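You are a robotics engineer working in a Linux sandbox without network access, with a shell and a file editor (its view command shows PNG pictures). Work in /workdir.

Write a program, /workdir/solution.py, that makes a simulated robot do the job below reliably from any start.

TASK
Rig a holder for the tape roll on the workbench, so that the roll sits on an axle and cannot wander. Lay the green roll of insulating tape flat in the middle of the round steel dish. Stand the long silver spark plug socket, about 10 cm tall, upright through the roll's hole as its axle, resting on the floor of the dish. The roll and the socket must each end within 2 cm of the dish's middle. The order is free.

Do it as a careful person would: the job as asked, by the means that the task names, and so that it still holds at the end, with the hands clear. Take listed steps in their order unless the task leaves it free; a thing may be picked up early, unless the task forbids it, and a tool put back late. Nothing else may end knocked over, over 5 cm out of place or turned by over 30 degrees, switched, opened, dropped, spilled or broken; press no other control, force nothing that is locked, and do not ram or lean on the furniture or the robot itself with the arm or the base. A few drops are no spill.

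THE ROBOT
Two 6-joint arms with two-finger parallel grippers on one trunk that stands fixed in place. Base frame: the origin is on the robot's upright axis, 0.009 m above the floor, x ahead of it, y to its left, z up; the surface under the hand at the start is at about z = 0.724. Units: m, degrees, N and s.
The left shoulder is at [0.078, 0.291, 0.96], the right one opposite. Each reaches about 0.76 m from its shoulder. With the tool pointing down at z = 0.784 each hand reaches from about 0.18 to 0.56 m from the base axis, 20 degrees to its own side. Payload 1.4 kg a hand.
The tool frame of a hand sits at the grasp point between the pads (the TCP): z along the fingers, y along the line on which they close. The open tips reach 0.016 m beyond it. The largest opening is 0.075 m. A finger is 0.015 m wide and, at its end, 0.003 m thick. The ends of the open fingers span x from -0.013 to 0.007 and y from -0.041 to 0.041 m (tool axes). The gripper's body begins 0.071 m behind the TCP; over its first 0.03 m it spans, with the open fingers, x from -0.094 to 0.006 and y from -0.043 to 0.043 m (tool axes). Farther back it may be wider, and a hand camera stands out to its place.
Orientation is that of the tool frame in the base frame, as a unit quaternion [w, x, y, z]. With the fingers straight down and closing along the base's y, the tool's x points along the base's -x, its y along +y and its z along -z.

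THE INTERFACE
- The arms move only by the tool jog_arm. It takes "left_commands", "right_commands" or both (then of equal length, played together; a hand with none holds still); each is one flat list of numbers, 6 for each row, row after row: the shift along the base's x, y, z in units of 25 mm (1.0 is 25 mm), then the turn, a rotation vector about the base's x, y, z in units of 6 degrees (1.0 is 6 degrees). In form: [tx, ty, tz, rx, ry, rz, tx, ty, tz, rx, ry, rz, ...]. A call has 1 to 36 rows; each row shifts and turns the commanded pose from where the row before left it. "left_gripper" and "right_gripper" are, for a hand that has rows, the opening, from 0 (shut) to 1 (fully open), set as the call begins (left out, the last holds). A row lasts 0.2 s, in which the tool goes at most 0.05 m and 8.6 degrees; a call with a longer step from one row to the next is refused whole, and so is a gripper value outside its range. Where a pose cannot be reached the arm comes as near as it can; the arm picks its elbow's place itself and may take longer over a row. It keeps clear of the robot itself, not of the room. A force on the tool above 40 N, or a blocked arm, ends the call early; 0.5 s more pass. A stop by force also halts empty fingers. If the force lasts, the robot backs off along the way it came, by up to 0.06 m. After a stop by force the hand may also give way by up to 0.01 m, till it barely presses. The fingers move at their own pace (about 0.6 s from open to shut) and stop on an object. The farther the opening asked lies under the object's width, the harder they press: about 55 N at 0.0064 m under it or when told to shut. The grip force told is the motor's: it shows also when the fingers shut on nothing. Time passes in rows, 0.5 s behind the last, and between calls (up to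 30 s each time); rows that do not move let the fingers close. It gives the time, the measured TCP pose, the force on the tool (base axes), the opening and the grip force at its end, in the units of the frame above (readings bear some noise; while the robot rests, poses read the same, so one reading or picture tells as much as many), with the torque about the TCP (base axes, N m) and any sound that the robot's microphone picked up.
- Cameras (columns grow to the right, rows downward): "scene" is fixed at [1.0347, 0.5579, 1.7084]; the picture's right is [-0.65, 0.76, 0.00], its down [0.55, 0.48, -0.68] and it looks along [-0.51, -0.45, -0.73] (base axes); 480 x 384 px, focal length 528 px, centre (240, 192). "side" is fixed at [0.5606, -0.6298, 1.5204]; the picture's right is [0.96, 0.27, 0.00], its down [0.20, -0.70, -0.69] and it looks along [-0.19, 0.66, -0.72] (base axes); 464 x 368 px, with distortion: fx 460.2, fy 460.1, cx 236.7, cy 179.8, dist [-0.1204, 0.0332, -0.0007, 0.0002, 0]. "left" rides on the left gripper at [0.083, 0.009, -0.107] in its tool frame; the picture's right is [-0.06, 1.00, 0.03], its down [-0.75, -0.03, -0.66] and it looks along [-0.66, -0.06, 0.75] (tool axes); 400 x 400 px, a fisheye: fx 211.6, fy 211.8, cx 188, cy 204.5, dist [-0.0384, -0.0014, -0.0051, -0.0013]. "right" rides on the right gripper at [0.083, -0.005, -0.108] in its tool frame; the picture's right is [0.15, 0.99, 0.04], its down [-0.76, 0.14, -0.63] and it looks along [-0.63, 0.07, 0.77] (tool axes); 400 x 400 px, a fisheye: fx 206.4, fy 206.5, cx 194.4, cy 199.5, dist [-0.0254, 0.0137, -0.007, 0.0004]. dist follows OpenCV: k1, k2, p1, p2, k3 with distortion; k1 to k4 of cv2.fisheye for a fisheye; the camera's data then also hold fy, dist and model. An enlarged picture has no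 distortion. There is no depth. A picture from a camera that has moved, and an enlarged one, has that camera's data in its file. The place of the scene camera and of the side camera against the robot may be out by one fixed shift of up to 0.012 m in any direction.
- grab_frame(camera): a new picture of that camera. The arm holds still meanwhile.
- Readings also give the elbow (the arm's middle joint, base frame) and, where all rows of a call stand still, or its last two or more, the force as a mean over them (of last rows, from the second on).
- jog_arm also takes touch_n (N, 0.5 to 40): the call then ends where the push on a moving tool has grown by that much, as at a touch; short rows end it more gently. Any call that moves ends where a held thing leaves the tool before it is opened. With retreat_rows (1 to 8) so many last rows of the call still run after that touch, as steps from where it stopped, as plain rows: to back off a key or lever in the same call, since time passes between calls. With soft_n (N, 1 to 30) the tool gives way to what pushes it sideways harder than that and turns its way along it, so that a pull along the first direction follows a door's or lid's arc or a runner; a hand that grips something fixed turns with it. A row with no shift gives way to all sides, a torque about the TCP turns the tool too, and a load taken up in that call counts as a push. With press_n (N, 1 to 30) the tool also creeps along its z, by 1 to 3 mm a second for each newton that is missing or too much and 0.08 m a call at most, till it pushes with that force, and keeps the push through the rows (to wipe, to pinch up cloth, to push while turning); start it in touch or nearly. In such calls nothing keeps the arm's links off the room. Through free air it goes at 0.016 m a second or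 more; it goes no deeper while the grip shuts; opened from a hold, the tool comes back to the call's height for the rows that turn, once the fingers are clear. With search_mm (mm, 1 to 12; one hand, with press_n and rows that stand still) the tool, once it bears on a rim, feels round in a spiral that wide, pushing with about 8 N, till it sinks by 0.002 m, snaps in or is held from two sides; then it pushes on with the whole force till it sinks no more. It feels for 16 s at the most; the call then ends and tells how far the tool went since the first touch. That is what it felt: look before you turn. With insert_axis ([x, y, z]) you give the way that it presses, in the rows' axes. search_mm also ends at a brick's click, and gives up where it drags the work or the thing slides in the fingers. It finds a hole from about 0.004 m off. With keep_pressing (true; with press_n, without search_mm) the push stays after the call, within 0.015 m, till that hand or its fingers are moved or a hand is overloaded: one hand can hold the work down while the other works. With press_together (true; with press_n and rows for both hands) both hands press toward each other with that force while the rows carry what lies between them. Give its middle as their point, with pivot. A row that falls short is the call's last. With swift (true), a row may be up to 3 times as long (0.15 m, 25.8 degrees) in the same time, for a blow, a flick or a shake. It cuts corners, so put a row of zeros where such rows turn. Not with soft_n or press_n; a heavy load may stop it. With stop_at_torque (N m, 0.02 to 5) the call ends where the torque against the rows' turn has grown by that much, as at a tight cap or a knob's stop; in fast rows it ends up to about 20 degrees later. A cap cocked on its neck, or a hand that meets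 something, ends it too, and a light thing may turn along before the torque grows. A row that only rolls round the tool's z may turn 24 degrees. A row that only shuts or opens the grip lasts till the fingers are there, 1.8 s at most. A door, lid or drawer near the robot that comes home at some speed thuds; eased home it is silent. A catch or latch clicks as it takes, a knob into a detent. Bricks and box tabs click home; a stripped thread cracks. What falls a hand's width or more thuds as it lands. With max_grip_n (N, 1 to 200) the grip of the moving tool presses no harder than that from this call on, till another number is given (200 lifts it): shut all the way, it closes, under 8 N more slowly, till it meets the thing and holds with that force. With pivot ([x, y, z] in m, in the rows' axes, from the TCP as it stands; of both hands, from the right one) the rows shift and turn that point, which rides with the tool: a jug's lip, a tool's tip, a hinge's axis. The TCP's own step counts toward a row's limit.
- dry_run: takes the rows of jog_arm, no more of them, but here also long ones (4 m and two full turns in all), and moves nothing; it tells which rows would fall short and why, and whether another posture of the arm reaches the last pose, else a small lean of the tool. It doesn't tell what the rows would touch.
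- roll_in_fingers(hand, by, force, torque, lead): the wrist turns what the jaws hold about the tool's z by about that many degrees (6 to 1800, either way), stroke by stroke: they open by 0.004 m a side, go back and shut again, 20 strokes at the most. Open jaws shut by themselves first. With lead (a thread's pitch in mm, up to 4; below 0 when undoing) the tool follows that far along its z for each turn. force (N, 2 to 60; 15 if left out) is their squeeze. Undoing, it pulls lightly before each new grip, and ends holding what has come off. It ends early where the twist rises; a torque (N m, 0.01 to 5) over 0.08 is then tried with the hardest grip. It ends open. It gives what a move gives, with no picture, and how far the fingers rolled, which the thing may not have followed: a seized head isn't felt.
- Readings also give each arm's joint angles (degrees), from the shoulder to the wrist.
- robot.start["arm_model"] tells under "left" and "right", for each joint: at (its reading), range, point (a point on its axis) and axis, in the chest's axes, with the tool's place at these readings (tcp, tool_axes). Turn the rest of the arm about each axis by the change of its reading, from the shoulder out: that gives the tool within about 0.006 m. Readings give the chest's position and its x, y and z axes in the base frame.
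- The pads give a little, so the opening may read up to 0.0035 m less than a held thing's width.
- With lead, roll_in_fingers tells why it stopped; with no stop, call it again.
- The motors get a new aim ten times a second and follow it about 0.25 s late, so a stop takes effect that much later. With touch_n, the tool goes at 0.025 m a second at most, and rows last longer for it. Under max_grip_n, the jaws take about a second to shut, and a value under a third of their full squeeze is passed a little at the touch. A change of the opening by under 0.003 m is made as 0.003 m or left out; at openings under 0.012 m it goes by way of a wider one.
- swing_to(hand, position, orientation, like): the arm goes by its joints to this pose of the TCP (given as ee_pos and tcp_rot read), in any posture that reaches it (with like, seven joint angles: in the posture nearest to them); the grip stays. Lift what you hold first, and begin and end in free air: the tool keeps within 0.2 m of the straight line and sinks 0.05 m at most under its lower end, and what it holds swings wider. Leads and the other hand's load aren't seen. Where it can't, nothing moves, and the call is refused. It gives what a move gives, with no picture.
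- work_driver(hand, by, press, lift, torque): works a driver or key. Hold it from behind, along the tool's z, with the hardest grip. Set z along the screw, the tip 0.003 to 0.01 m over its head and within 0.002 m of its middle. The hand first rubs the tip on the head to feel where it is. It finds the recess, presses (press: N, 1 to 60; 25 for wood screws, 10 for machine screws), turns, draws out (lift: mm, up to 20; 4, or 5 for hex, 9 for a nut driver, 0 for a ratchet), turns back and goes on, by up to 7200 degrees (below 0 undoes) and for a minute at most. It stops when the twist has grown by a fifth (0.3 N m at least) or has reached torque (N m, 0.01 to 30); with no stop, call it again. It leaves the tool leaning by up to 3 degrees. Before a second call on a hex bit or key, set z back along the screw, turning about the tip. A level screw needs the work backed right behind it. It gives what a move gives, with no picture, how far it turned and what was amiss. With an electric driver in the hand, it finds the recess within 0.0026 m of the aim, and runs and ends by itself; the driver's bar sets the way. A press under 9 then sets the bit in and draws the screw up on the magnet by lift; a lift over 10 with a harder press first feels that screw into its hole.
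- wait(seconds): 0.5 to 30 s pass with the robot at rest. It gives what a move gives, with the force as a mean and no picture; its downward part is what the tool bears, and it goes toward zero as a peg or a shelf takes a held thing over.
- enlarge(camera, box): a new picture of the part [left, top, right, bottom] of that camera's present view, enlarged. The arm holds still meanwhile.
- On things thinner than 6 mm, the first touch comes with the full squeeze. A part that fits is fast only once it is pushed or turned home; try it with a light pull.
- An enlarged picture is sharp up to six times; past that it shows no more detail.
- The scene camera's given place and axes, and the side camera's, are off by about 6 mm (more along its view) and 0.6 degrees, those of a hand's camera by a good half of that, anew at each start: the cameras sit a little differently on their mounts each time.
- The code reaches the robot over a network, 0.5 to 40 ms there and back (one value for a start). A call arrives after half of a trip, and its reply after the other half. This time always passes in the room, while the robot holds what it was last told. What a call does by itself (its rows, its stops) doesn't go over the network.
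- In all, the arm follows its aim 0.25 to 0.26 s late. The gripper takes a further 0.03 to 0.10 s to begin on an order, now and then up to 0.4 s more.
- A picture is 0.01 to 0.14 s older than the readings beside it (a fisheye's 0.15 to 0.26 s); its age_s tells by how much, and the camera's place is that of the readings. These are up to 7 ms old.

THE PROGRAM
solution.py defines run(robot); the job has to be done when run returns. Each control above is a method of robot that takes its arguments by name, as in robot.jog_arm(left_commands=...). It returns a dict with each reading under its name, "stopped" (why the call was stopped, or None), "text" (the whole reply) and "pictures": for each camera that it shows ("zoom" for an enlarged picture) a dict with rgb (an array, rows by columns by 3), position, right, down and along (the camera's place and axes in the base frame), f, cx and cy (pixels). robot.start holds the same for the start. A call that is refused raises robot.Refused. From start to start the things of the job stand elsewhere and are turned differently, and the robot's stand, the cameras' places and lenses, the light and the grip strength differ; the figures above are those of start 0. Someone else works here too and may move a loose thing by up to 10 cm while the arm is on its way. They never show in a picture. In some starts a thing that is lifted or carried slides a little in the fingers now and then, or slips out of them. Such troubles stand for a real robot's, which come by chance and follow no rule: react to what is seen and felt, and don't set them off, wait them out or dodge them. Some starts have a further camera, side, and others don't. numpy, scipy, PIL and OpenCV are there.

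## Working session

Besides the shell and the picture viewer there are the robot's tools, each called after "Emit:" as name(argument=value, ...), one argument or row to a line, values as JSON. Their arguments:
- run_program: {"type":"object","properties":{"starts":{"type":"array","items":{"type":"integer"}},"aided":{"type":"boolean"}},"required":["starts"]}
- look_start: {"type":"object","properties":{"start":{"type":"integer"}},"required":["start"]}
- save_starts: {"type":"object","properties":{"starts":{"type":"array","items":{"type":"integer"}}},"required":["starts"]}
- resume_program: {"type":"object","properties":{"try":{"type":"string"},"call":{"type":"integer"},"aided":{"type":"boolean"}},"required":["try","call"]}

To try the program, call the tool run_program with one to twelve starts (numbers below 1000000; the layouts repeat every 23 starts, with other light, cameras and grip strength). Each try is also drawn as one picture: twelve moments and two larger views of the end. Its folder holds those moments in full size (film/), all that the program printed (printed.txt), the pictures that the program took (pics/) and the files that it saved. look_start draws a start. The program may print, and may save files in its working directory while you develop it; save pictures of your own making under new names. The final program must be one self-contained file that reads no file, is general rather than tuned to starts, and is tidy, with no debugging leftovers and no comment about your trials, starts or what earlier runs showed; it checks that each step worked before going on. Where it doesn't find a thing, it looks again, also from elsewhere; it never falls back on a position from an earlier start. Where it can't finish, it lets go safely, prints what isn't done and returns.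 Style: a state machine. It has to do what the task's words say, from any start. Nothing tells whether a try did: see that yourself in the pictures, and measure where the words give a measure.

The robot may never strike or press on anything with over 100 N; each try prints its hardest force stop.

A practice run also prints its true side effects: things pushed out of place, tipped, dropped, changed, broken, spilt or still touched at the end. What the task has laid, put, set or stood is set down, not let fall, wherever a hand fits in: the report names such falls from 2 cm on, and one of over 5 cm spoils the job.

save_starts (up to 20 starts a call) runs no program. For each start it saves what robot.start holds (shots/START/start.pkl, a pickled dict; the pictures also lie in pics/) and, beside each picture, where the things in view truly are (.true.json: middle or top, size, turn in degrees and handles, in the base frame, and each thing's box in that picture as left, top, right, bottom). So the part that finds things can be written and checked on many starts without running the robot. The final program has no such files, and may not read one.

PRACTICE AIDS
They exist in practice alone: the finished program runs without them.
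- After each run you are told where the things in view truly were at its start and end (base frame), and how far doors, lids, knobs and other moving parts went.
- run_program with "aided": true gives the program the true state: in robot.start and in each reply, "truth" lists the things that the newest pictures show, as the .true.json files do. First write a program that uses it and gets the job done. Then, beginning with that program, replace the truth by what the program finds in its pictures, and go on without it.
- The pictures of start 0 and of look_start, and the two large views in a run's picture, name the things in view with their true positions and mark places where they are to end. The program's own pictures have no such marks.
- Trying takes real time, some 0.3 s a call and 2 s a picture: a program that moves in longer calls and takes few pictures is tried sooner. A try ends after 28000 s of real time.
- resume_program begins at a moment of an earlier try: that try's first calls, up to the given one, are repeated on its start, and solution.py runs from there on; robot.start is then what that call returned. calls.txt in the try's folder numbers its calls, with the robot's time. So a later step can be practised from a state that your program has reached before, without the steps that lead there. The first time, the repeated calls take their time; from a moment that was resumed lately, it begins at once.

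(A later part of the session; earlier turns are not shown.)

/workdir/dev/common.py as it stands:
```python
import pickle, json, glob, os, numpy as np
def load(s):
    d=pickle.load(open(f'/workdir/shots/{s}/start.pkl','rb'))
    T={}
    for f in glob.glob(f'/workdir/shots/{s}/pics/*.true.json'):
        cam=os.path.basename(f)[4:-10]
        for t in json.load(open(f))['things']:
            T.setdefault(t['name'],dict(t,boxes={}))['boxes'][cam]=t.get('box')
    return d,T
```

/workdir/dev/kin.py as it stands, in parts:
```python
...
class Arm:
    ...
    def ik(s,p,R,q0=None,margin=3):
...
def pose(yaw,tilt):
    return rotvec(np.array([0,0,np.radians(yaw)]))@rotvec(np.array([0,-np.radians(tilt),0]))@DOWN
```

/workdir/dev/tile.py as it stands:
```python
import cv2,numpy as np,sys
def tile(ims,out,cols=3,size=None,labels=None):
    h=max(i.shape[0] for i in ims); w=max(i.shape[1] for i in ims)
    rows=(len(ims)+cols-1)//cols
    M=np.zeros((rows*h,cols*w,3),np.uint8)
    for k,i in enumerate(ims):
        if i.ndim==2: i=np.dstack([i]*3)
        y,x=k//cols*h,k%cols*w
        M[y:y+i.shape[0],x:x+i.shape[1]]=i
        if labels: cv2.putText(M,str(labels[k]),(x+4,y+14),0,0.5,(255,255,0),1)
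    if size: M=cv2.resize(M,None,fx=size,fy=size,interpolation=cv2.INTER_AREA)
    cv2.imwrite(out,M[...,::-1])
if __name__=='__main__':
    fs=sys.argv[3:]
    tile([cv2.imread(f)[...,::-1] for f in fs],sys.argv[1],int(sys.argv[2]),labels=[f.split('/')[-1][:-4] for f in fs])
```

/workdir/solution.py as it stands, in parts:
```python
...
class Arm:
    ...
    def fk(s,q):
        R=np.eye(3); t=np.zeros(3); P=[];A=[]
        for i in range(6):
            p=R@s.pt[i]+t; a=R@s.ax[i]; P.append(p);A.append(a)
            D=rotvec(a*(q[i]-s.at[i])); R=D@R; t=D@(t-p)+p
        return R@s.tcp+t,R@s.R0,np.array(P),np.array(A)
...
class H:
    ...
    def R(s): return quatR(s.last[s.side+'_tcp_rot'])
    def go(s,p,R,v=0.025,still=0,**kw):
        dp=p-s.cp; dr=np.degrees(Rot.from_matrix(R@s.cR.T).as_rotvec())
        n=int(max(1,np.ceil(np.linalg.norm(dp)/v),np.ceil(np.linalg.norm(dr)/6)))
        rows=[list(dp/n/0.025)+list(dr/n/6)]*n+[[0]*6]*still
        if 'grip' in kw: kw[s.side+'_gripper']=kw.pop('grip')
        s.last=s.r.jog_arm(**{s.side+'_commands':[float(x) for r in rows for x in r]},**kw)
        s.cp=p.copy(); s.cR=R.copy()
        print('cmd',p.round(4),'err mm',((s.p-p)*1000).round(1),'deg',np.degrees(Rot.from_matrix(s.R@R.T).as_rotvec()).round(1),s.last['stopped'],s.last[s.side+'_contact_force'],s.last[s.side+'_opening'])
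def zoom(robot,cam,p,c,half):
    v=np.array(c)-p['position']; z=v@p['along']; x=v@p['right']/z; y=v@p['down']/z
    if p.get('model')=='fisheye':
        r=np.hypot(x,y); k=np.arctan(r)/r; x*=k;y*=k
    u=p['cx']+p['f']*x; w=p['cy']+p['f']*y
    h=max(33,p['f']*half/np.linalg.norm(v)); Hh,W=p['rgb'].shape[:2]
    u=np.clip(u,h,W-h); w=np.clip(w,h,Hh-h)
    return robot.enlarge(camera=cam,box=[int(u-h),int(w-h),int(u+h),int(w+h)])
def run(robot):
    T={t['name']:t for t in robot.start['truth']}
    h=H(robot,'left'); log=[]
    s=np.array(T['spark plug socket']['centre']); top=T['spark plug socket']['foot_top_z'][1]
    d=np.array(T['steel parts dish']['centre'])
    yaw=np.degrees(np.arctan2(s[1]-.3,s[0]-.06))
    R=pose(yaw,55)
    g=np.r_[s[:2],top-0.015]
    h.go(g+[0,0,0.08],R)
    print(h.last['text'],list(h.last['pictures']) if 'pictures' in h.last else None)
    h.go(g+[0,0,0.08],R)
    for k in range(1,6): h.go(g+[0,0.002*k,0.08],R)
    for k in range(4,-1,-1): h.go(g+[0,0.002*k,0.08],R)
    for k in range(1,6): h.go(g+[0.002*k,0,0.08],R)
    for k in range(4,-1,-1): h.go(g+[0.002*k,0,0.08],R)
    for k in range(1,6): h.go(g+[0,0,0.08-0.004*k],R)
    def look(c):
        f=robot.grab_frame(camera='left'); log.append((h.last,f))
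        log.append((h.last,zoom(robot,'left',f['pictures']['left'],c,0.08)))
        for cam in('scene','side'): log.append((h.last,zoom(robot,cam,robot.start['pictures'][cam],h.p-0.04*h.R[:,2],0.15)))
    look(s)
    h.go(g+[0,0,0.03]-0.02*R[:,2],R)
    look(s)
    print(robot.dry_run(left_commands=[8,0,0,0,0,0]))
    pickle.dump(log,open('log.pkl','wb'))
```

```bash
cd /workdir; cut -c1-420 runs/004_start17/printed.txt; ls runs/004_start17/pics/*png; cd dev; python3 tile.py t.png 4 $(ls ../runs/004_start17/pics/*.png | tail -8)
```

```text
cmd [0.572 0.03  0.873] err mm [-3.6  0.9  0.7] deg [0.2 0.5 0.1] None [-6.3, 3.0, 1.4] 0.0749
clock: 3.3
left_ee_pos: [0.5684, 0.0309, 0.8737]
left_tcp_rot: [0.444, 0.213, 0.864, -0.11]
left_contact_force: [-6.3, 3.0, 1.4]
left_ft_torque: [0.08, 0.05, 0.07]
left_opening: 0.0749
left_finger_force: 0.1
left_joint angles: [27.9, 38.1, 0.0, 93.7, -6.2, 90.1, 0.2]
left_elbow: [0.2211, 0.214, 1.1679]
right_ee_pos: [0.2609, -0.468, 1.0033]
right_tcp_rot: [-0.001, 0.001, 1.0, -0.006]
right_contact_force: [0.4, -0.3, -0.7]
right_ft_torque: [-0.01, 0.01, 0.01]
right_opening: 0.0749
right_finger_force: 0.0
right_joint angles: [-34.1, 5.2, 0.0, 93.9, 80.6, 90.6, -34.0]
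right_elbow: [0.0958, -0.325, 1.2229]
left joints allow a turn about the tool's z of: [120.0, -120.0]
chest position: [-0.0001, 0.0001, 0.9601]
chest axes: [[1.0, 0.0, 0.0], [0.0, 1.0, 0.0], [0.0, 0.0, 1.0]] []
cmd [0.572 0.03  0.873] err mm [-3.6  1.   0.8] deg [0.2 0.5 0.1] None [-4.3, 2.1, 0.0] 0.0749
cmd [0.572 0.032 0.873] err mm [-3.  -0.9  1.1] deg [0.2 0.4 0.1] None [-4.9, 1.7, 0.6] 0.0749
cmd [0.572 0.034 0.873] err mm [-1.9 -0.9  1.7] deg [0.  0.4 0.1] None [3.0, -1.8, 0.3] 0.0749
cmd [0.572 0.036 0.873] err mm [-0.7 -1.6  1.9] deg [0.  0.3 0.1] None [0.0, -1.4, -0.1] 0.0749
cmd [0.572 0.038 0.873] err mm [-0.7 -1.6  0.8] deg [0.  0.4 0.1] None [1.0, -1.5, -0.1] 0.0749
cmd [0.572 0.04  0.873] err mm [-0.6 -1.3 -0.5] deg [0.2 0.6 0.2] None [3.0, -2.1, -0.5] 0.0749
cmd [0.572 0.038 0.873] err mm [-1.1  0.2 -0.6] deg [0.2 0.6 0.2] None [2.3, -0.8, 0.9] 0.0749
cmd [0.572 0.036 0.873] err mm [-1.4  1.2 -0.9] deg [0.2 0.6 0.2] None [-0.2, 0.5, -0.1] 0.0749
cmd [0.572 0.034 0.873] err mm [-1.4  2.2 -0.3] deg [0.2 0.5 0.1] None [0.3, 0.2, 0.5] 0.0749
cmd [0.572 0.032 0.873] err mm [-2.6  2.2 -0.5] deg [ 0.3  0.5 -0. ] None [-1.9, 1.8, -0.5] 0.0749
cmd [0.572 0.03  0.873] err mm [-1.9  1.2  1.8] deg [ 0.   0.1 -0.3] None [-8.2, 4.4, 1.4] 0.0749
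cmd [0.574 0.03  0.873] err mm [-1.5  0.6  3.6] deg [-0.1 -0.2 -0.1] None [-7.7, 3.9, 0.7] 0.0749
cmd [0.576 0.03  0.873] err mm [-1.5  0.2  5.8] deg [-0.3 -0.4 -0.2] None [-4.3, 3.1, 0.1] 0.0749
cmd [0.578 0.03  0.873] err mm [-1.4 -0.4  5.2] deg [-0.2 -0.4 -0. ] None [-5.4, 3.4, 0.0] 0.0749
cmd [0.58  0.03  0.873] err mm [-0.6 -1.2  4.7] deg [-0.2 -0.4 -0. ] None [-7.8, 4.2, 0.9] 0.0749
cmd [0.582 0.03  0.873] err mm [-1.  -1.2  5.3] deg [-0.3 -0.4  0.1] None [-4.6, 1.8, 1.5] 0.0749
cmd [0.58  0.03  0.873] err mm [ 0.9 -1.5  5.7] deg [-0.2 -0.4 -0. ] None [-1.6, 0.7, 0.7] 0.0749
cmd [0.578 0.03  0.873] err mm [ 1.7 -1.7  4.2] deg [-0.1 -0.3 -0.1] None [1.3, -0.8, 1.0] 0.0749
cmd [0.576 0.03  0.873] err mm [ 0.3 -0.8  0.1] deg [ 0.2  0.2 -0.2] None [2.8, -1.0, 0.8] 0.0749
cmd [0.574 0.03  0.873] err mm [-0.6 -0.5 -4. ] deg [ 0.3  0.6 -0.2] None [6.7, -3.1, -1.4] 0.0749
cmd [0.572 0.03  0.873] err mm [-0.1  0.7 -6.7] deg [ 0.5  1.  -0.2] None [4.4, -1.8, -1.2] 0.0749
cmd [0.572 0.03  0.869] err mm [ 1.  -0.5 -1.7] deg [ 0.3  0.4 -0.3] None [3.2, -0.8, 0.0] 0.0749
cmd [0.572 0.03  0.865] err mm [ 1.7 -1.1  3.1] deg [-0.  -0.  -0.3] None [6.6, -1.2, -0.7] 0.0749
cmd [0.572 0.03  0.861] err mm [ 0.9 -0.4  4.4] deg [-0.1 -0.1 -0.3] None [0.8, -0.3, 2.4] 0.0749
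cmd [0.572 0.03  0.857] err mm [ 1.8 -0.9  8.9] deg [-0.2 -0.5 -0.3] None [0.8, 0.5, 2.7] 0.0749
cmd [0.572 0.03  0.853] err mm [ 1.9 -0.7  8.1] deg [-0.2 -0.4 -0.2] None [-0.3, 1.1, 2.2] 0.0749
cmd [0.5575 0.0376 0.8345] err mm [ 0.5 -0.   0.9] deg [ 0.2  0.3 -0.2] None [2.5, -0.9, -0.6] 0.0749
{'stopped': None, 'text': 'left hand would fall short: row 1 (row 1: the arm is stretched; short by 0.045 m and 0.0 degrees; no clear posture reaches the last pose from here)', 'left hand would fall short': 'row 1 (row 1: the arm is stretched; short by 0.045 m and 0.0 degrees; no clear posture reaches the last pose from here)', 'truth': [{'name': 'insulating tape', 'centre': [0.52, -0.257, 0.727], 'size': [0.058, 0.0
runs/004_start17/pics/000_left.png
runs/004_start17/pics/000_right.png
runs/004_start17/pics/000_scene.png
runs/004_start17/pics/000_side.png
runs/004_start17/pics/031_left.png
runs/004_start17/pics/032_zoom.png
runs/004_start17/pics/033_zoom.png
runs/004_start17/pics/035_zoom.png
runs/004_start17/pics/037_left.png
runs/004_start17/pics/038_zoom.png
runs/004_start17/pics/039_zoom.png
runs/004_start17/pics/040_zoom.png
```

View /workdir/dev/t.png

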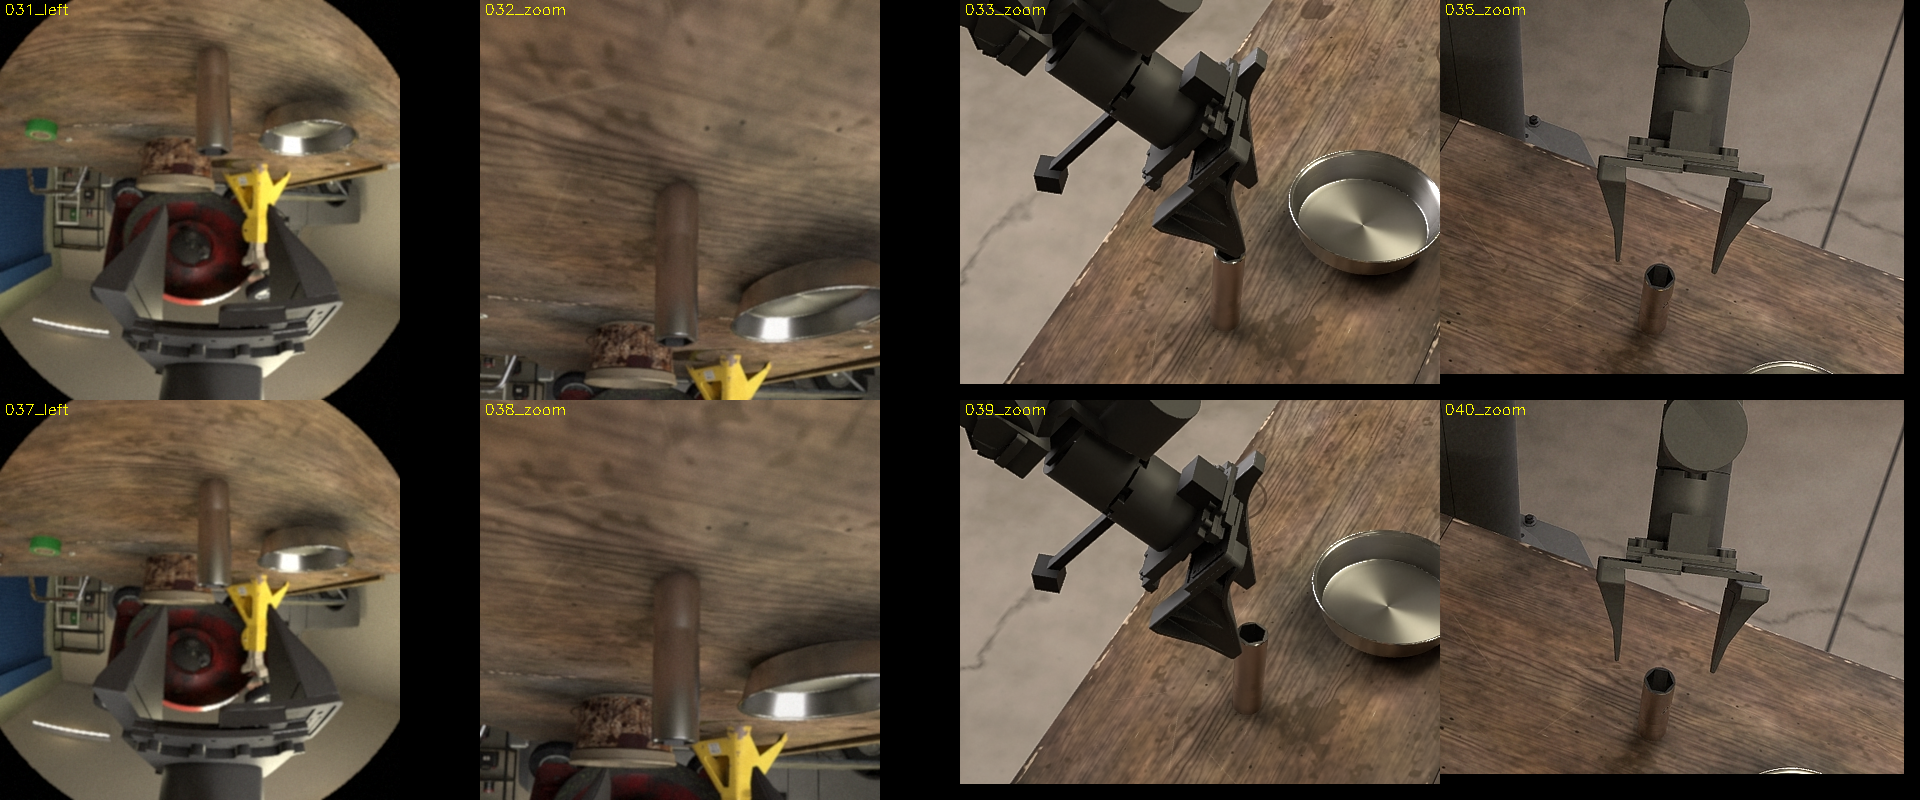

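```bash
cd /workdir/dev; cat > cam.py <<'E'
import numpy as np, cv2
class View:
    def __init__(s,p):
        s.rgb=p['rgb']; s.c=np.array(p['position'],float); s.R=np.array([p['right'],p['down'],p['along']],float)
        s.f=np.array([p['f'],p.get('fy',p['f'])]); s.pp=np.array([p['cx'],p['cy']])-0.5; s.model=p.get('model'); s.k=p.get('dist')
    def project(s,X):
        v=(np.asarray(X)-s.c)@s.R.T
        if s.model=='fisheye':
            r=np.hypot(v[...,0],v[...,1])+1e-12; t=np.arctan2(r,v[...,2]); t2=t*t; k=s.k
            xy=v[...,:2]*(t*(1+t2*(k[0]+t2*(k[1]+t2*(k[2]+t2*k[3]))))/r)[...,None]
        else:
            xy=v[...,:2]/v[...,2:]
            if s.model=='radial':
                x,y=xy[...,0],xy[...,1]; r2=x*x+y*y; k=s.k; g=1+r2*(k[0]+r2*(k[1]+r2*k[4]))
                xy=np.stack([x*g+2*k[2]*x*y+k[3]*(r2+2*x*x),y*g+k[2]*(r2+2*y*y)+2*k[3]*x*y],-1)
        return xy*s.f+s.pp
def circle(c,r,n=60):
    a=np.linspace(0,2*np.pi,n,endpoint=False)
    return np.array(c)+r*np.c_[np.cos(a),np.sin(a),0*a]
def dots(im,px,col,r=0):
    for u in np.reshape(px,(-1,2)):
        if np.all(np.abs(u)<5000): cv2.circle(im,(int(round(u[0])),int(round(u[1]))),r,col,-1)
def draw_truth(im,v,T):
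    for n,k in(('insulating tape',.49),('steel parts dish',.485),('spark plug socket',.48)):
        if n in T:
            t=T[n]
            for z in t['foot_top_z'][n[1]=='t':]: dots(im,v.project(circle(t['centre'][:2]+[z],t['size'][0]*k,40)),(0,255,255))
E
cat > o1.py <<'E'
from common import *; from kin import *; from cam import *; from tile import tile
d,T=load(17); log=pickle.load(open('../runs/004_start17/log.pkl','rb'))
ims=[]
for last,f in log[4:]:
    p=list(f['pictures'].values())[0]; v=View(p); im=p['rgb'].copy(); draw_truth(im,v,T)
    print({k:x for k,x in p.items() if k!='rgb'})
    q=last['left_tcp_rot']; R=Rot.from_quat(q[1:]+q[:1]).as_matrix(); t=np.array(last['left_ee_pos'])
    pts=np.array([[0,0,0]]+[[x,y,z] for x in(-.013,.007) for y in(-.0375,.0375) for z in (0,.016)]+[[.083,0,-.107]]+[[x,y,-.071] for x in(-.094,.006) for y in(-.043,.043)])
    dots(im,v.project(t+pts@R.T),(255,0,0),2); ims.append(im)
tile(ims,'t.png',2,1.5)
A=Arm(d,'left'); print(A.ik(np.array([.7575,.0376,.8345]),pose(-27.8,55),margin=0))
p=np.array([.7575,.0376,.8345]);R=pose(-27.8,55)
for x in np.arange(0.70,0.73,0.003): q,e=A.ik(np.array([x,.0376,.8345]),R,margin=0); print(x.round(3),np.degrees(q).round(1),round(e,4))
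E
python3 o1.py
```

```text
{'position': array([0.4364, 0.1097, 0.829 ]), 'right': array([0.5598, 0.8287, 0.003 ]), 'down': array([ 0.0388, -0.0299,  0.9988]), 'along': array([ 0.8277, -0.5589, -0.0489]), 'f': 209.9, 'cx': 197.1, 'cy': 198.9, 'fy': 210.0, 'dist': array([-0.0145,  0.0157, -0.0049,  0.0009]), 'model': 'fisheye', 'age_s': 0.249}
{'position': array([0.4364, 0.1097, 0.829 ]), 'right': array([0.5598, 0.8287, 0.003 ]), 'down': array([ 0.0388, -0.0299,  0.9988]), 'along': array([ 0.8277, -0.5589, -0.0489]), 'f': 288.0, 'cx': 171.1, 'cy': 359.4, 'age_s': 0.249}
{'position': array([ 0.3073, -0.6028,  1.5845]), 'right': array([ 0.9528, -0.3037,  0.    ]), 'down': array([-0.2336, -0.7329, -0.6389]), 'along': array([ 0.194 ,  0.6087, -0.7693]), 'f': 1286.8, 'cx': 224.6, 'cy': 281.6, 'age_s': 0.053}
{'position': array([ 0.9444, -0.1882,  1.5941]), 'right': array([0.3335, 0.9427, 0.    ]), 'down': array([ 0.7978, -0.2823, -0.5328]), 'along': array([-0.5022,  0.1777, -0.8463]), 'f': 1078.9, 'cx': 120.9, 'cy': 196.9, 'age_s': 0.025}
(array([ 0.33867285,  1.39712688,  0.43490659,  0.32340483,  1.45310112,
       -0.0817942 ]), np.float64(0.038145878857842305))
0.7 [21.3 71.9 39.5 13.8 84.6 -3.8] 0.0
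0.703 [21.2 73.4 36.6 15.3 84.6 -3.8] 0.0
0.706 [21.  75.  33.2 16.9 84.5 -3.9] 0.0
0.709 [20.9 77.  29.2 18.9 84.4 -3.9] 0.0001
0.712 [20.8 79.8 23.6 21.8 84.3 -4. ] 0.0001
0.715 [20.7 84.7 13.8 26.6 84.2 -4.1] 0.0008
0.718 [20.6 84.8 13.8 26.1 84.2 -4.1] 0.0028
0.721 [20.5 87.8  7.7 29.1 84.1 -4.1] 0.0058
0.724 [20.4 89.1  5.2 30.3 84.  -4.2] 0.0095
0.727 [20.3 79.4 24.9 20.3 83.9 -4.2] 0.013
0.73 [20.3 76.8 30.9 16.3 83.9 -4.2] 0.0139
```

View /workdir/dev/t.png

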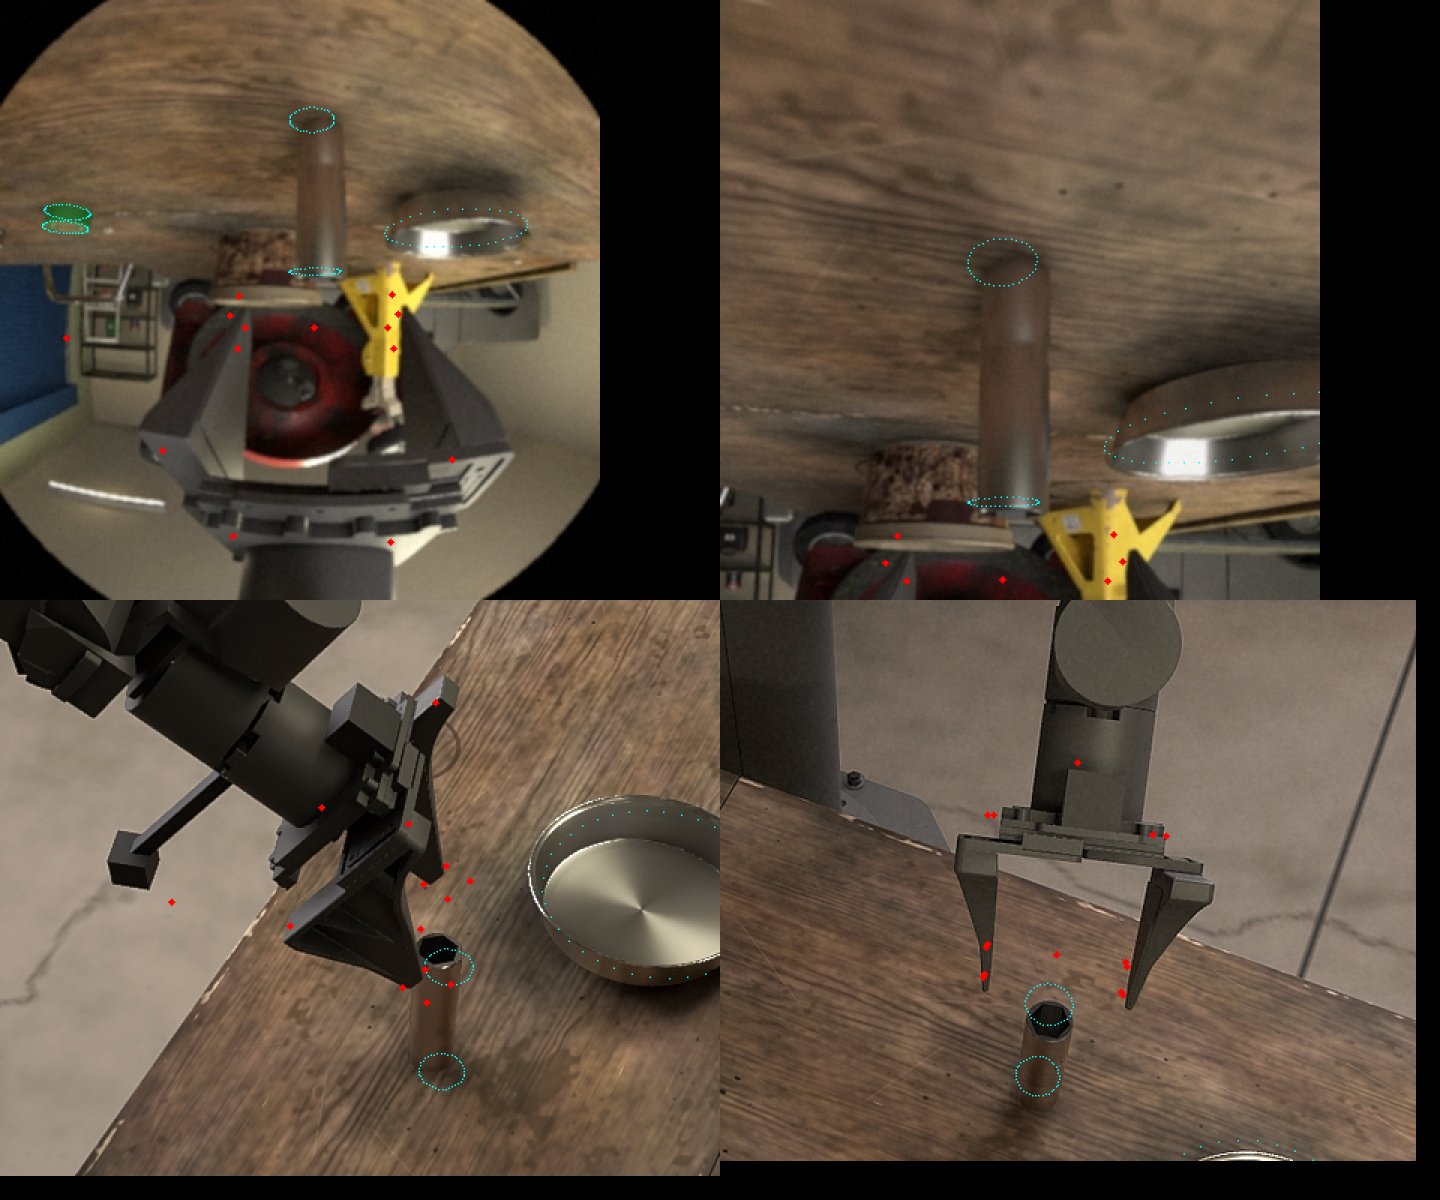

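```bash
cd /workdir; python3 - <<'E'
s=open('solution.py').read()
open('dev/explib.py','w').write(s[:s.index('def run(robot)')])
E
cp dev/explib.py solution.py; sed -i "s/^        print('cmd'.*/        LOG.append((p.copy(),R.copy(),n,still,{k:v for k,v in s.last.items() if k not in('truth','pictures')}))/" solution.py; cat >> solution.py <<'E'
LOG=[]
def run(robot):
    h=H(robot,'left'); rng=np.random.default_rng(0)
    for p,R in((np.array([0.66,0.1,0.93]),pose(-18,58)),(np.array([0.50,0.15,0.93]),pose(-18,35))):
        h.go(p,R); q0,_=h.arm.ik(p,R)
        for j in range(6):
            for a in (.4,.8,1.2,1.6,2.0,1.6,1.2,.8,.4,0,-.4,-.8,0):
                q=q0.copy(); q[j]+=np.radians(a); t,Rt,_,_=h.arm.fk(q); h.go(t,Rt)
        for k in range(10):
            h.go(p+[0,0,0.04]+rng.normal(size=3)*.01,R)
            h.go(p,R,v=[.025,.01,.005,.003,.002][k%5]); h.go(p,R,still=4)
    pickle.dump((robot.start,LOG),open('log.pkl','wb'))
E
cd dev; python3 -c "
from common import *; from kin import *
P=[];D=[]
for s in range(40):
    d,T=load(s)
    for a in('left','right'):
        q=d[a+'_tcp_rot']; R=Rot.from_quat(q[1:]+q[:1]).as_matrix(); p=d['pictures'][a]
        P.append(np.r_[(p['position']-d[a+'_ee_pos'])@R,p['along']@R,p['f']])
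    if s<23:
        o=[]
        for n in ['insulating tape','spark plug socket','steel parts dish']:
            l=sorted((round(float(np.hypot(*(np.array(T[n]['centre'])-t['centre'])[:2])),2),m[:7]) for m,t in T.items() if m!=n)
            o.append([x for x in l if x[0]<.2])
        print(s,'plastic tub' in T,o)
P=np.array(P); print(P.min(0).round(3),P.max(0).round(3),P.mean(0).round(3))
"
```

```text
0 False [[(0.15, 'spark p')], [(0.15, 'insulat')], []]
1 False [[], [(0.15, 'steel p')], [(0.15, 'spark p')]]
2 False [[], [], []]
3 False [[(0.16, 'spark p')], [(0.16, 'insulat'), (0.19, 'steel p')], [(0.19, 'spark p')]]
4 False [[(0.11, 'spark p')], [(0.11, 'insulat')], []]
5 False [[(0.12, 'spark p')], [(0.12, 'insulat'), (0.14, 'steel p')], [(0.14, 'spark p')]]
6 True [[(0.09, 'spark p')], [(0.09, 'insulat')], []]
7 False [[], [], []]
8 False [[(0.16, 'spark p')], [(0.15, 'steel p'), (0.16, 'insulat')], [(0.15, 'spark p')]]
9 False [[(0.18, 'spark p')], [(0.18, 'insulat')], []]
10 False [[], [(0.16, 'steel p')], [(0.16, 'spark p')]]
11 False [[(0.16, 'spark p')], [(0.16, 'insulat')], []]
12 True [[], [], []]
13 False [[(0.08, 'spark p')], [(0.08, 'insulat'), (0.15, 'steel p')], [(0.15, 'spark p')]]
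14 False [[(0.19, 'socket'), (0.19, 'spark p')], [(0.19, 'insulat'), (0.19, 'steel p')], [(0.19, 'spark p')]]
15 False [[(0.17, 'spark p'), (0.19, 'ratchet')], [(0.17, 'insulat')], []]
16 False [[], [], []]
17 False [[(0.17, 'socket')], [(0.17, 'steel p')], [(0.17, 'spark p')]]
18 False [[], [], []]
19 False [[], [], []]
20 False [[(0.16, 'spark p')], [(0.16, 'insulat')], []]
21 False [[(0.09, 'spark p')], [(0.09, 'insulat')], []]
22 False [[(0.18, 'spark p')], [(0.18, 'insulat'), (0.18, 'steel p')], [(0.18, 'spark p')]]
[ 7.600e-02 -1.400e-02 -1.120e-01 -6.700e-01 -1.280e-01  7.340e-01
  1.815e+02] [ 9.100e-02  1.400e-02 -1.040e-01 -5.350e-01  1.310e-01  8.410e-01
  2.155e+02] [ 8.30000e-02 -0.00000e+00 -1.08000e-01 -6.01000e-01 -4.00000e-03
  7.95000e-01  2.00173e+02]
```

Emit:
run_program(
  starts=[13],
  aided=true,
)

```text
start 13: the program ran to its end; ended at 222 s after 218 calls; force stops 0; side effects: none; picture: runs/005_start13/film.png
truly, at the start (base frame, m): insulating tape middle [0.491, 0.091, 0.708], turned 40.0 degrees; steel parts dish middle [0.684, 0.127, 0.719], turned 120.0 degrees; spark plug socket middle [0.559, 0.041, 0.743], turned 7.0 degrees; socket middle [0.456, -0.302, 0.712], turned -103.0 degrees; ratchet middle [0.402, -0.306, 0.715], turned -70.0 degrees; extension bar middle [0.43, -0.449, 0.708], turned -171.0 degrees
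truly, at the end (base frame, m): insulating tape middle [0.491, 0.091, 0.708], turned 40.0 degrees; steel parts dish middle [0.684, 0.127, 0.719], turned 120.0 degrees; spark plug socket middle [0.559, 0.041, 0.743], turned 7.0 degrees; socket middle [0.456, -0.302, 0.712], turned -103.0 degrees; ratchet middle [0.402, -0.306, 0.715], turned -70.0 degrees; extension bar middle [0.43, -0.449, 0.708], turned -171.0 degrees; plastic tub middle [0.799, -0.114, 0.738], turned -132.0 degrees
```

```bash
cd /workdir/dev; cat > fr.py <<'E'
from common import *; from kin import *
import matplotlib; matplotlib.use('Agg'); import matplotlib.pyplot as plt
st,L=pickle.load(open('../runs/005_start13/log.pkl','rb')); A=Arm(st,'left')
C=[];M=[];E=[];F=[]
for p,R,n,still,r in L:
    q,e=A.ik(p,R); C.append(np.degrees(q)); M.append(np.array(r['left_joint angles'])[[0,1,3,4,5,6]]); E.append((np.array(r['left_ee_pos'])-p)*1000); F.append(r['left_contact_force'])
C=np.array(C);M=np.array(M);E=np.array(E)
print('fk err',np.abs([A.fk(np.radians(m))[0]-l[4]['left_ee_pos'] for m,l in zip(M,L)]).max(0))
fig,ax=plt.subplots(8,1,figsize=(15,11),sharex=True)
base=np.repeat(C[[0,109]],109,0)
for j in range(6): ax[j].plot((C-base)[:,j],'k.-'); ax[j].plot((M-base)[:,j],'r.-'); ax[j].set_ylim(-2,2.7); ax[j].grid()
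ax[6].plot(E,'.-'); ax[6].grid(); ax[7].plot(F,'.-'); ax[7].grid()
plt.tight_layout(); plt.savefig('t.png',dpi=90)
E
python3 fr.py
```

```text
Traceback (most recent call last):
  File "/workdir/dev/fr.py", line 2, in <module>
    import matplotlib; matplotlib.use('Agg'); import matplotlib.pyplot as plt
    ^^^^^^^^^^^^^^^^^
ModuleNotFoundError: No module named 'matplotlib'
```

```bash
cd /workdir/dev; pip list 2>/dev/null | head -20; sed -i '/matplotlib/d; /^fig/,$d' fr.py; cat >> fr.py <<'E'
np.set_printoptions(linewidth=200,suppress=True,precision=1)
for b in(0,109):
    print('pose',C[b],'first err',(M-C)[b])
    for j in range(6):
        i=b+1+13*j
        print(j,(M-C[b])[i-1:i+13,j])
    for k in range(10):
        i=b+79+3*k
        print([25,10,5,3,2][k%5],'dq',C[i+1]-C[i],'err',(M-C)[i+1],E[i+1],E[i+2],'up',E[i])
E
python3 fr.py
```

```text
fk err [0.00062017 0.0009885  0.00111654]
pose [18.5 44.6 71.4  6.  90.4  0.3] first err [-0.1 -0.8  0.4  1.1  0.6  0.6]
0 [-0.1  0.3  0.7  0.9  1.5  1.8  1.6  1.4  1.1  0.6  0.4 -0.2 -0.6 -0.3]
1 [-0.3 -0.3  0.3  0.5  0.9  1.3  1.3  1.3  1.2  1.3  1.   0.6  0.2  0.3]
2 [-0.1 -0.   0.7  0.9  0.9  1.7  1.7  1.5  1.1  0.3 -0.  -0.7 -1.  -0.5]
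3 [0.1 0.9 0.8 1.7 1.7 2.1 1.9 1.9 1.6 0.8 0.6 0.2 0.3 0.4]
4 [ 0.2  0.3  0.7  1.1  1.5  1.9  1.7  1.6  1.2  0.9  0.6 -0.1 -0.3 -0. ]
5 [ 0.1  0.3  0.7  0.7  1.3  1.9  1.9  1.5  1.4  0.9  0.7  0.2 -0.4 -0.2]
25 dq [-0.1  1.2  8.6 -9.8 -0.1 -0.1] err [-0.  -0.4 -1.   0.9  0.2 -0.2] [1.4 0.  8.6] [0.8 0.5 7.2] up [ -0.3   1.6 -13.4]
10 dq [-0.5  0.8  8.6 -9.4 -0.4 -0.3] err [ 0.1 -0.4 -1.1  1.   0.2 -0.1] [ 0.6 -1.3  8.7] [ 0.6 -1.2  8.6] up [ 0.3  2.  -9.5]
5 dq [ 1.4 -1.3  9.9 -8.6  1.2  0.8] err [-0.2  0.1 -1.   1.2 -0.3 -0.3] [0.6 1.1 2.3] [0.6 1.2 2.3] up [-1.1 -1.8  6.6]
3 dq [-1.1  4.2  2.1 -6.3 -1.  -0.6] err [ 0.3 -0.7 -0.7  1.   0.3  0.1] [-0.6 -2.4 10. ] [-0.6 -2.4 10.2] up [ -0.1   1.3 -12.4]
2 dq [-1.1  6.6 -4.8 -1.8 -0.9 -0.6] err [ 0.4 -0.9  0.3  1.1  0.4  0.2] [-4.6 -1.7  4. ] [-4.4 -1.7  4. ] up [ 2.9  0.8 -3.7]
25 dq [-0.8  2.8  3.6 -6.4 -0.7 -0.4] err [ 0.4 -1.1 -0.8  0.9  0.3  0.2] [-0.7 -3.6 14.9] [-0.7 -3.6 13.1] up [ -1.9   1.9 -13.1]
10 dq [ 1.2  1.3  6.7 -8.   1.1  0.7] err [-0.1 -0.8 -1.   1.2 -0.3 -0.2] [ 0.6  0.9 12.3] [ 0.6  1.  12.4] up [-2.4 -1.8 -9.1]
5 dq [ -0.2  -2.9  15.1 -12.2  -0.2  -0.1] err [-0.   0.8 -0.7  1.1 -0.1 -0.2] [-1.4 -0.3 -7.2] [-1.4 -0.4 -7.3] up [-0.6  0.7  7.2]
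3 dq [ 0.4 -1.   9.2 -8.2  0.3  0.2] err [ 0.1  0.7 -0.7  1.1 -0.1 -0.2] [-1.2 -0.7 -5.6] [-1.8 -0.6 -6.1] up [-1.9 -1.9 -6.5]
2 dq [-0.8  3.5  3.6 -7.2 -0.7 -0.4] err [ 0.5 -1.3 -0.2  1.   0.4  0.1] [-3.1 -3.6 12.3] [-3.1 -3.6 12.3] up [ -2.3   1.1 -11.1]
pose [18.9 21.4 94.6 28.9 90.5  0.7] first err [ 0.2  0.4 -0.3 -0.4  0.3  0.1]
0 [ 0.2  0.4  0.8  1.4  1.8  2.2  2.   1.8  1.4  0.9  0.6  0.2 -0.2  0.1]
1 [ 0.1  0.1  0.2  0.2  0.6  0.8  0.9  0.9  0.8  0.9  0.3  0.1 -0.5 -0.5]
2 [ 0.2  0.5  0.6  0.9  1.3  1.7  1.7  1.6  1.5  1.1  0.7  0.2 -0.4 -0.4]
3 [0.7 0.6 0.7 1.5 2.1 2.  2.1 2.1 1.5 1.1 0.8 0.4 0.1 0.7]
4 [ 0.2  0.3  1.   0.9  1.6  1.6  1.6  1.6  1.3  0.9  0.2  0.2 -0.4  0.1]
5 [ 0.4  0.6  0.8  1.3  1.4  1.9  1.9  1.9  1.5  1.3  0.9  0.2 -0.   0.3]
25 dq [-0.8  3.2  4.5 -7.7 -0.4 -0.6] err [ 0.6 -1.1 -0.2  0.8  0.4  0.6] [-3.1 -3.8  8.9] [-3.1 -3.7  8.9] up [-2.1  0.1 -5.3]
10 dq [ 0.5  0.3  9.6 -9.9  0.3  0.4] err [ 0.3 -1.  -0.3  0.8  0.3  0.4] [-1.5 -1.4  9.1] [-1.5 -1.4  9.1] up [-4.1 -2.1 -0.1]
5 dq [ -0.5   2.6   7.4 -10.   -0.3  -0.4] err [ 0.5 -1.  -0.4  0.8  0.4  0.4] [-1.8 -2.5  8.8] [-1.4 -1.8  9.1] up [-1.5  0.6 -5.2]
3 dq [ -1.   -3.   16.8 -13.8  -0.5  -0.8] err [ 0.6  0.6 -0.5  0.7  0.4  0.7] [-1.8 -3.6 -2.6] [-1.8 -3.6 -2.6] up [-3.1  0.7  4.5]
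2 dq [  1.6  -1.1  11.3 -10.2   0.9   1.3] err [ 0.1  0.3 -0.1  0.4 -0.1 -0.1] [-1.2  0.1 -2.2] [-1.2  0.1 -2.2] up [-2.  -2.4 -1.4]
25 dq [  1.8   3.1   9.5 -12.5   1.1   1.5] err [ 0.1 -0.8 -0.   0.4 -0.  -0.1] [-1.3 -0.3  6.2] [-1.3 -0.3  6.2] up [-2.1 -1.4 -7.7]
10 dq [  2.5  -1.8  12.4 -10.7   1.4   2.1] err [-0.   0.5 -0.3  0.5 -0.1 -0.1] [-0.7  0.3 -2.8] [-0.8  0.1 -3. ] up [-2.9 -2.1  2.5]
5 dq [-0.6  3.9  5.4 -9.3 -0.3 -0.5] err [ 0.4 -0.8 -0.1  0.3  0.2  0.4] [-1.3 -2.5  6.6] [-1.3 -2.5  6.7] up [-1.3  0.1 -6.4]
3 dq [-0.1  4.3  4.3 -8.7 -0.  -0.1] err [ 0.4 -0.7  0.1  0.1  0.2  0.4] [-1.1 -2.4  5.2] [-1.1 -2.3  5.1] up [-1.7 -2.2 -6.3]
2 dq [-1.2 -1.3  9.4 -8.2 -0.7 -1. ] err [ 0.6  0.3  0.3 -0.1  0.5  0.7] [-2.7 -2.9 -3.6] [-2.7 -2.9 -3.6] up [-1.   1.   1.5]
```

```bash
mkdir -p /workdir/src; cd /workdir/src; cat > a_geom.py <<'E'
"""Lay the tape roll in the middle of the steel dish and stand the socket through it."""
import cv2
import numpy as np
from scipy import ndimage
from scipy.optimize import least_squares
from scipy.spatial.transform import Rotation

UP = np.array([0.0, 0.0, 1.0])


# ---------------------------------------------------------------- geometry

def norm(v):
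    return np.linalg.norm(v, axis=-1)


def unit(v):
    return v / (norm(v)[..., None] + 1e-12)


def turn(rotvec):
    return Rotation.from_rotvec(rotvec).as_matrix()


def turn_between(before, after):
    """Rotation vector, in base axes, that takes one orientation to the other."""
    return Rotation.from_matrix(after @ np.swapaxes(before, -1, -2)).as_rotvec()


def flat(v):
    return v * np.array([1.0, 1.0, 0.0])


def tool_axes(heading, lean):
    """Jaws level, fingers leaning from straight down toward the heading (degrees)."""
    return (turn(np.radians([0, 0, heading])) @ turn(np.radians([0, -lean, 0]))
            @ np.diag([-1.0, 1.0, -1.0]))


E
cat > d_hand.py <<'E'
# ---------------------------------------------------------------- arms

class Trouble(Exception):
    """A step has not worked; the state machine looks again and plans anew."""


class Hand:
    """One arm: its kinematics, and moves that allow for the friction in its joints."""

    JOINTS = [0, 1, 3, 4, 5, 6]
    PLAY = np.radians([0.2, 0.65, 0.35, 0.4, 0.2, 0.25])  # lead that a joint needs to move

    def __init__(self, robot, side):
        self.robot, self.side, self.reading = robot, side, robot.start
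        model = robot.start["arm_model"][side]
        chest, axes = np.array(robot.start["chest position"]), np.array(robot.start["chest axes"])
        self.q_model = np.radians(model["at"])[self.JOINTS]
        self.limits = np.radians(model["range"])[self.JOINTS]
        self.pivots = chest + np.array(model["point"])[self.JOINTS] @ axes
        self.hinges = unit(np.array(model["axis"])[self.JOINTS] @ axes)
        self.p_model = chest + np.array(model["tcp"]) @ axes
        self.r_model = Rotation.from_matrix((np.array(model["tool_axes"]) @ axes).T).as_matrix()
        self.home = (self.pos, self.rot)
        self.lead = np.zeros(6)

    @property
    def pos(self):
        return np.array(self.reading[self.side + "_ee_pos"])

    @property
    def rot(self):
        return Rotation.from_quat(np.roll(self.reading[self.side + "_tcp_rot"], -1)).as_matrix()

    @property
    def joints(self):
        return np.radians(self.reading[self.side + "_joint angles"])[self.JOINTS]

    @property
    def opening(self):
        return self.reading[self.side + "_opening"]

    def heading_to(self, point):
        d = point - self.pivots[0]
        return np.degrees(np.arctan2(d[1], d[0]))

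    def forward(self, q):
        """TCP places, orientations and Jacobians for rows of joint angles."""
        rot, shift = np.tile(np.eye(3), (len(q), 1, 1)), np.zeros((len(q), 3))
        pivots, hinges = [], []
        for j in range(6):
            pivots.append(rot @ self.pivots[j] + shift)
            hinges.append(rot @ self.hinges[j])
            step = turn(hinges[j] * (q[:, j] - self.q_model[j])[:, None])
            rot, shift = step @ rot, np.einsum("nij,nj->ni", step, shift - pivots[j]) + pivots[j]
        pos = rot @ self.p_model + shift
        columns = [np.hstack([np.cross(h, pos - p), 0.2 * h]) for p, h in zip(pivots, hinges)]
        return pos, rot @ self.r_model, np.stack(columns, axis=2)

    def inverse(self, pos, rot, seed):
        """Joint angles for rows of poses, and by how much each pose is missed."""
        q = np.tile(seed, (len(pos), 1))
        low, high = self.limits[:, 0] + 0.04, self.limits[:, 1] - 0.04
        low[2] = np.radians(30)  # the elbow stays short of straight
        for _ in range(40):
            p, r, jac = self.forward(q)
            miss = np.hstack([pos - p, 0.2 * turn_between(r, rot)])
            if norm(miss).max() < 2e-5:
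                break
            jac_t = np.swapaxes(jac, 1, 2)
            step = (jac_t @ np.linalg.solve(jac @ jac_t + 1e-4 * np.eye(6), miss[..., None]))[..., 0]
            q = np.clip(q + step / np.maximum(1, norm(step) / 0.4)[:, None], low, high)
        return q, norm(miss)

    def jog(self, rows, **options):
        options[self.side + "_commands"] = [float(x) for x in np.ravel(rows)]
        self.reading = self.robot.jog_arm(**options)
        if self.reading["stopped"]:
            self.lead[:] = 0
            raise Trouble(f"the {self.side} arm was stopped: {self.reading['stopped']}")

    def grip(self, width, rows=4, **options):
        options[self.side + "_gripper"] = float(np.clip(width / JAW_OPEN, 0, 1))
        self.jog(np.zeros((rows, 6)), **options)

    def move(self, pos, rot, speed=0.15):
        """One straight move. Each joint is led by its play in the way that it has to go."""
        before = self.joints
        (now, goal), _ = self.inverse(np.array([self.pos, pos]), np.array([self.rot, rot]), before)
        way = goal - now
        share = np.clip(np.abs(way) / np.radians(0.25), 0, 1) ** 2
        lead = self.lead + share * (np.sign(way) * self.PLAY - self.lead)
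        p, r, _ = self.forward(np.array([now + self.lead, goal + lead]))
        shift, twist = p[1] - p[0], np.degrees(turn_between(r[0], r[1]))
        count = int(min(36, 1 + max(norm(shift) / (0.2 * speed), norm(twist) / 5)))
        ease = np.diff(-np.cos(np.linspace(0, np.pi, count + 1))) / 2
        self.jog(np.outer(ease, np.r_[shift / 0.025, twist / 6]))
        went = self.joints - before
        lead = np.clip(lead + way - went, -self.PLAY, self.PLAY)
        slid = np.abs(went) > np.radians(0.15)
        self.lead = np.where(slid, 0.4 * lead + 0.6 * np.sign(went) * self.PLAY, lead)

    def settle(self, pos, rot, across=0.0012, upright=0.003, tries=6):
        """Move, and correct until the readings are within the given distances."""
        for _ in range(tries):
            miss = pos - self.pos
            if (norm(flat(miss)) < across and abs(miss[2]) < upright
                    and norm(turn_between(self.rot, rot)) < 0.025):
                return
            self.move(pos, rot)


E
cd ..; cat src/a_geom.py src/d_hand.py > solution.py; sed -n '/^def zoom/,$p' dev/explib.py >> solution.py; cat > dev/aided1.py <<'E'
import pickle
JAW_OPEN=0.075
N=dict(tape='insulating tape',dish='steel parts dish',sock='spark plug socket')
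def run(robot):
    T={}; log=[]
    def upd(r):
        for t in r.get('truth',[]): T[t['name']]=t
    upd(robot.start)
    H={s:Hand(robot,s) for s in('left','right')}
    om=Hand.move
    def mv(s,p,R,**k):
        om(s,p,R,**k); print('   mv',p.round(3),((s.pos-p)*1000).round(1),np.degrees(turn_between(R,s.rot)).round(1),s.reading[s.side+'_contact_force'],s.opening)
    Hand.move=mv
    C=lambda n:np.array(T[N[n]]['centre'])
    def rec(tag,cam,h,r):
        upd(r); log.append(dict(tag=tag,cam=cam,side=h.side,pos=h.pos,rot=h.rot,opening=h.opening,pic=list(r['pictures'].values())[0],T={k:dict(T[k]) for k in N.values()})); return log[-1]['pic']
    def look(tag,h,c,half,fixed=0):
        p=rec(tag,'hand',h,robot.grab_frame(camera=h.side))
        if half: rec(tag,'handzoom',h,zoom(robot,h.side,p,c,half))
        if fixed:
            for cam in('scene','side'): rec(tag,cam,h,zoom(robot,cam,robot.start['pictures'][cam],c,fixed))
        print(tag,h.pos,{k:(T[n]['centre'],T[n]['tilt']) for k,n in N.items()})
    z0=T[N['dish']]['foot_top_z'][0]; L=T[N['sock']]['size'][2]
    def choose(a,b,z,leans):
        for lean in leans:
            for h in H.values():
                P=np.array([[a[0],a[1],z],[b[0],b[1],z]]); R=np.array([tool_axes(h.heading_to(p),lean) for p in P])
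                q,m=h.inverse(P,R,h.joints)
                if m.max()<1e-3 and q[:,2].min()>np.radians(40): return h,lean
    def lower(h,p,R):
        for k in range(25):
            z=h.pos[2]
            if z<p[2]+0.001: break
            h.move(np.r_[p[:2],max(p[2],z-0.006)],R)
            stall=stall+1 if k and z-h.pos[2]<0.001 else 0
            if stall>=2: break
    try:
        h,lean=choose(C('tape'),C('dish'),z0+.02,range(30,52,3)); print(h.side,lean)
        R=tool_axes(h.heading_to(C('tape')),lean)
        h.move(np.r_[h.pos[:2],max(h.pos[2],z0+.18)],h.rot)
        h.move(np.r_[C('tape')[:2],z0+.16],R); look('tape_high',h,C('tape'),0)
        h.settle(np.r_[C('tape')[:2],z0+.06],R); look('tape_low',h,C('tape'),0.07)
        lower(h,np.r_[C('tape')[:2],z0+.01],R); look('tape_down',h,C('tape'),0)
        h.move(h.pos+[0,0,.003],R)
        h.grip(0,rows=7,max_grip_n=30); look('tape_grip',h,C('tape'),0)
        h.move(np.r_[h.pos[:2],z0+.15],R)
        R=tool_axes(h.heading_to(C('dish')),lean)
        h.move(np.r_[C('dish')[:2],z0+.15],R); look('dish_high',h,C('dish'),0)
        h.settle(np.r_[C('dish')[:2],z0+.10],R); look('dish_low',h,C('dish'),0)
        lower(h,np.r_[C('dish')[:2],z0+.01],R)
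        h.grip(h.opening+.012); h.move(np.r_[h.pos[:2],z0+.15],R); look('placed',h,C('dish'),0.09)
        h2,lean=choose(C('sock'),C('dish'),z0+L-.02,range(35,62,3)); print(h2.side,lean)
        if h2 is not h: h.move(np.r_[h.home[0][:2],z0+.2],h.home[1])
        h=h2; h.grip(1)
        R=tool_axes(h.heading_to(C('sock')),lean)
        h.move(np.r_[h.pos[:2],max(h.pos[2],z0+.18)],h.rot)
        h.move(np.r_[C('sock')[:2],z0+L+.09],R); look('sock_high',h,C('sock'),0.07)
        h.settle(np.r_[C('sock')[:2],z0+L+.04],R); look('sock_low',h,C('sock'),0.06)
        lower(h,np.r_[C('sock')[:2],z0+L-.02],R); look('sock_down',h,C('sock'),0)
        h.grip(0,rows=7,max_grip_n=40); look('sock_grip',h,C('sock'),0.06)
        h.move(np.r_[h.pos[:2],z0+L+.06],R)
        R=tool_axes(h.heading_to(C('dish')),lean)
        h.move(np.r_[C('tape')[:2],z0+L+.06],R); look('ins_high',h,C('sock')-[0,0,.04],0.09)
        h.settle(h.pos+np.r_[(C('tape')-C('sock'))[:2],T[N['tape']]['foot_top_z'][1]+.015-T[N['sock']]['foot_top_z'][0]],R)
        look('ins_low',h,C('sock')-[0,0,.025],0.07,0.08)
        p=h.pos+flat(C('tape')-C('sock')); h.settle(p,R)
        lower(h,p-[0,0,.045],R); look('ins_down',h,C('sock'),0)
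        h.grip(.05); h.move(np.r_[h.pos[:2],z0+.2],R); look('end',h,C('sock'),0.09,0.09)
    except Trouble as e: print(e)
    pickle.dump((robot.start,log),open('log.pkl','wb'))
    print('.'*3000)
E
cat dev/aided1.py >> solution.py
```

```text
(no output)
```

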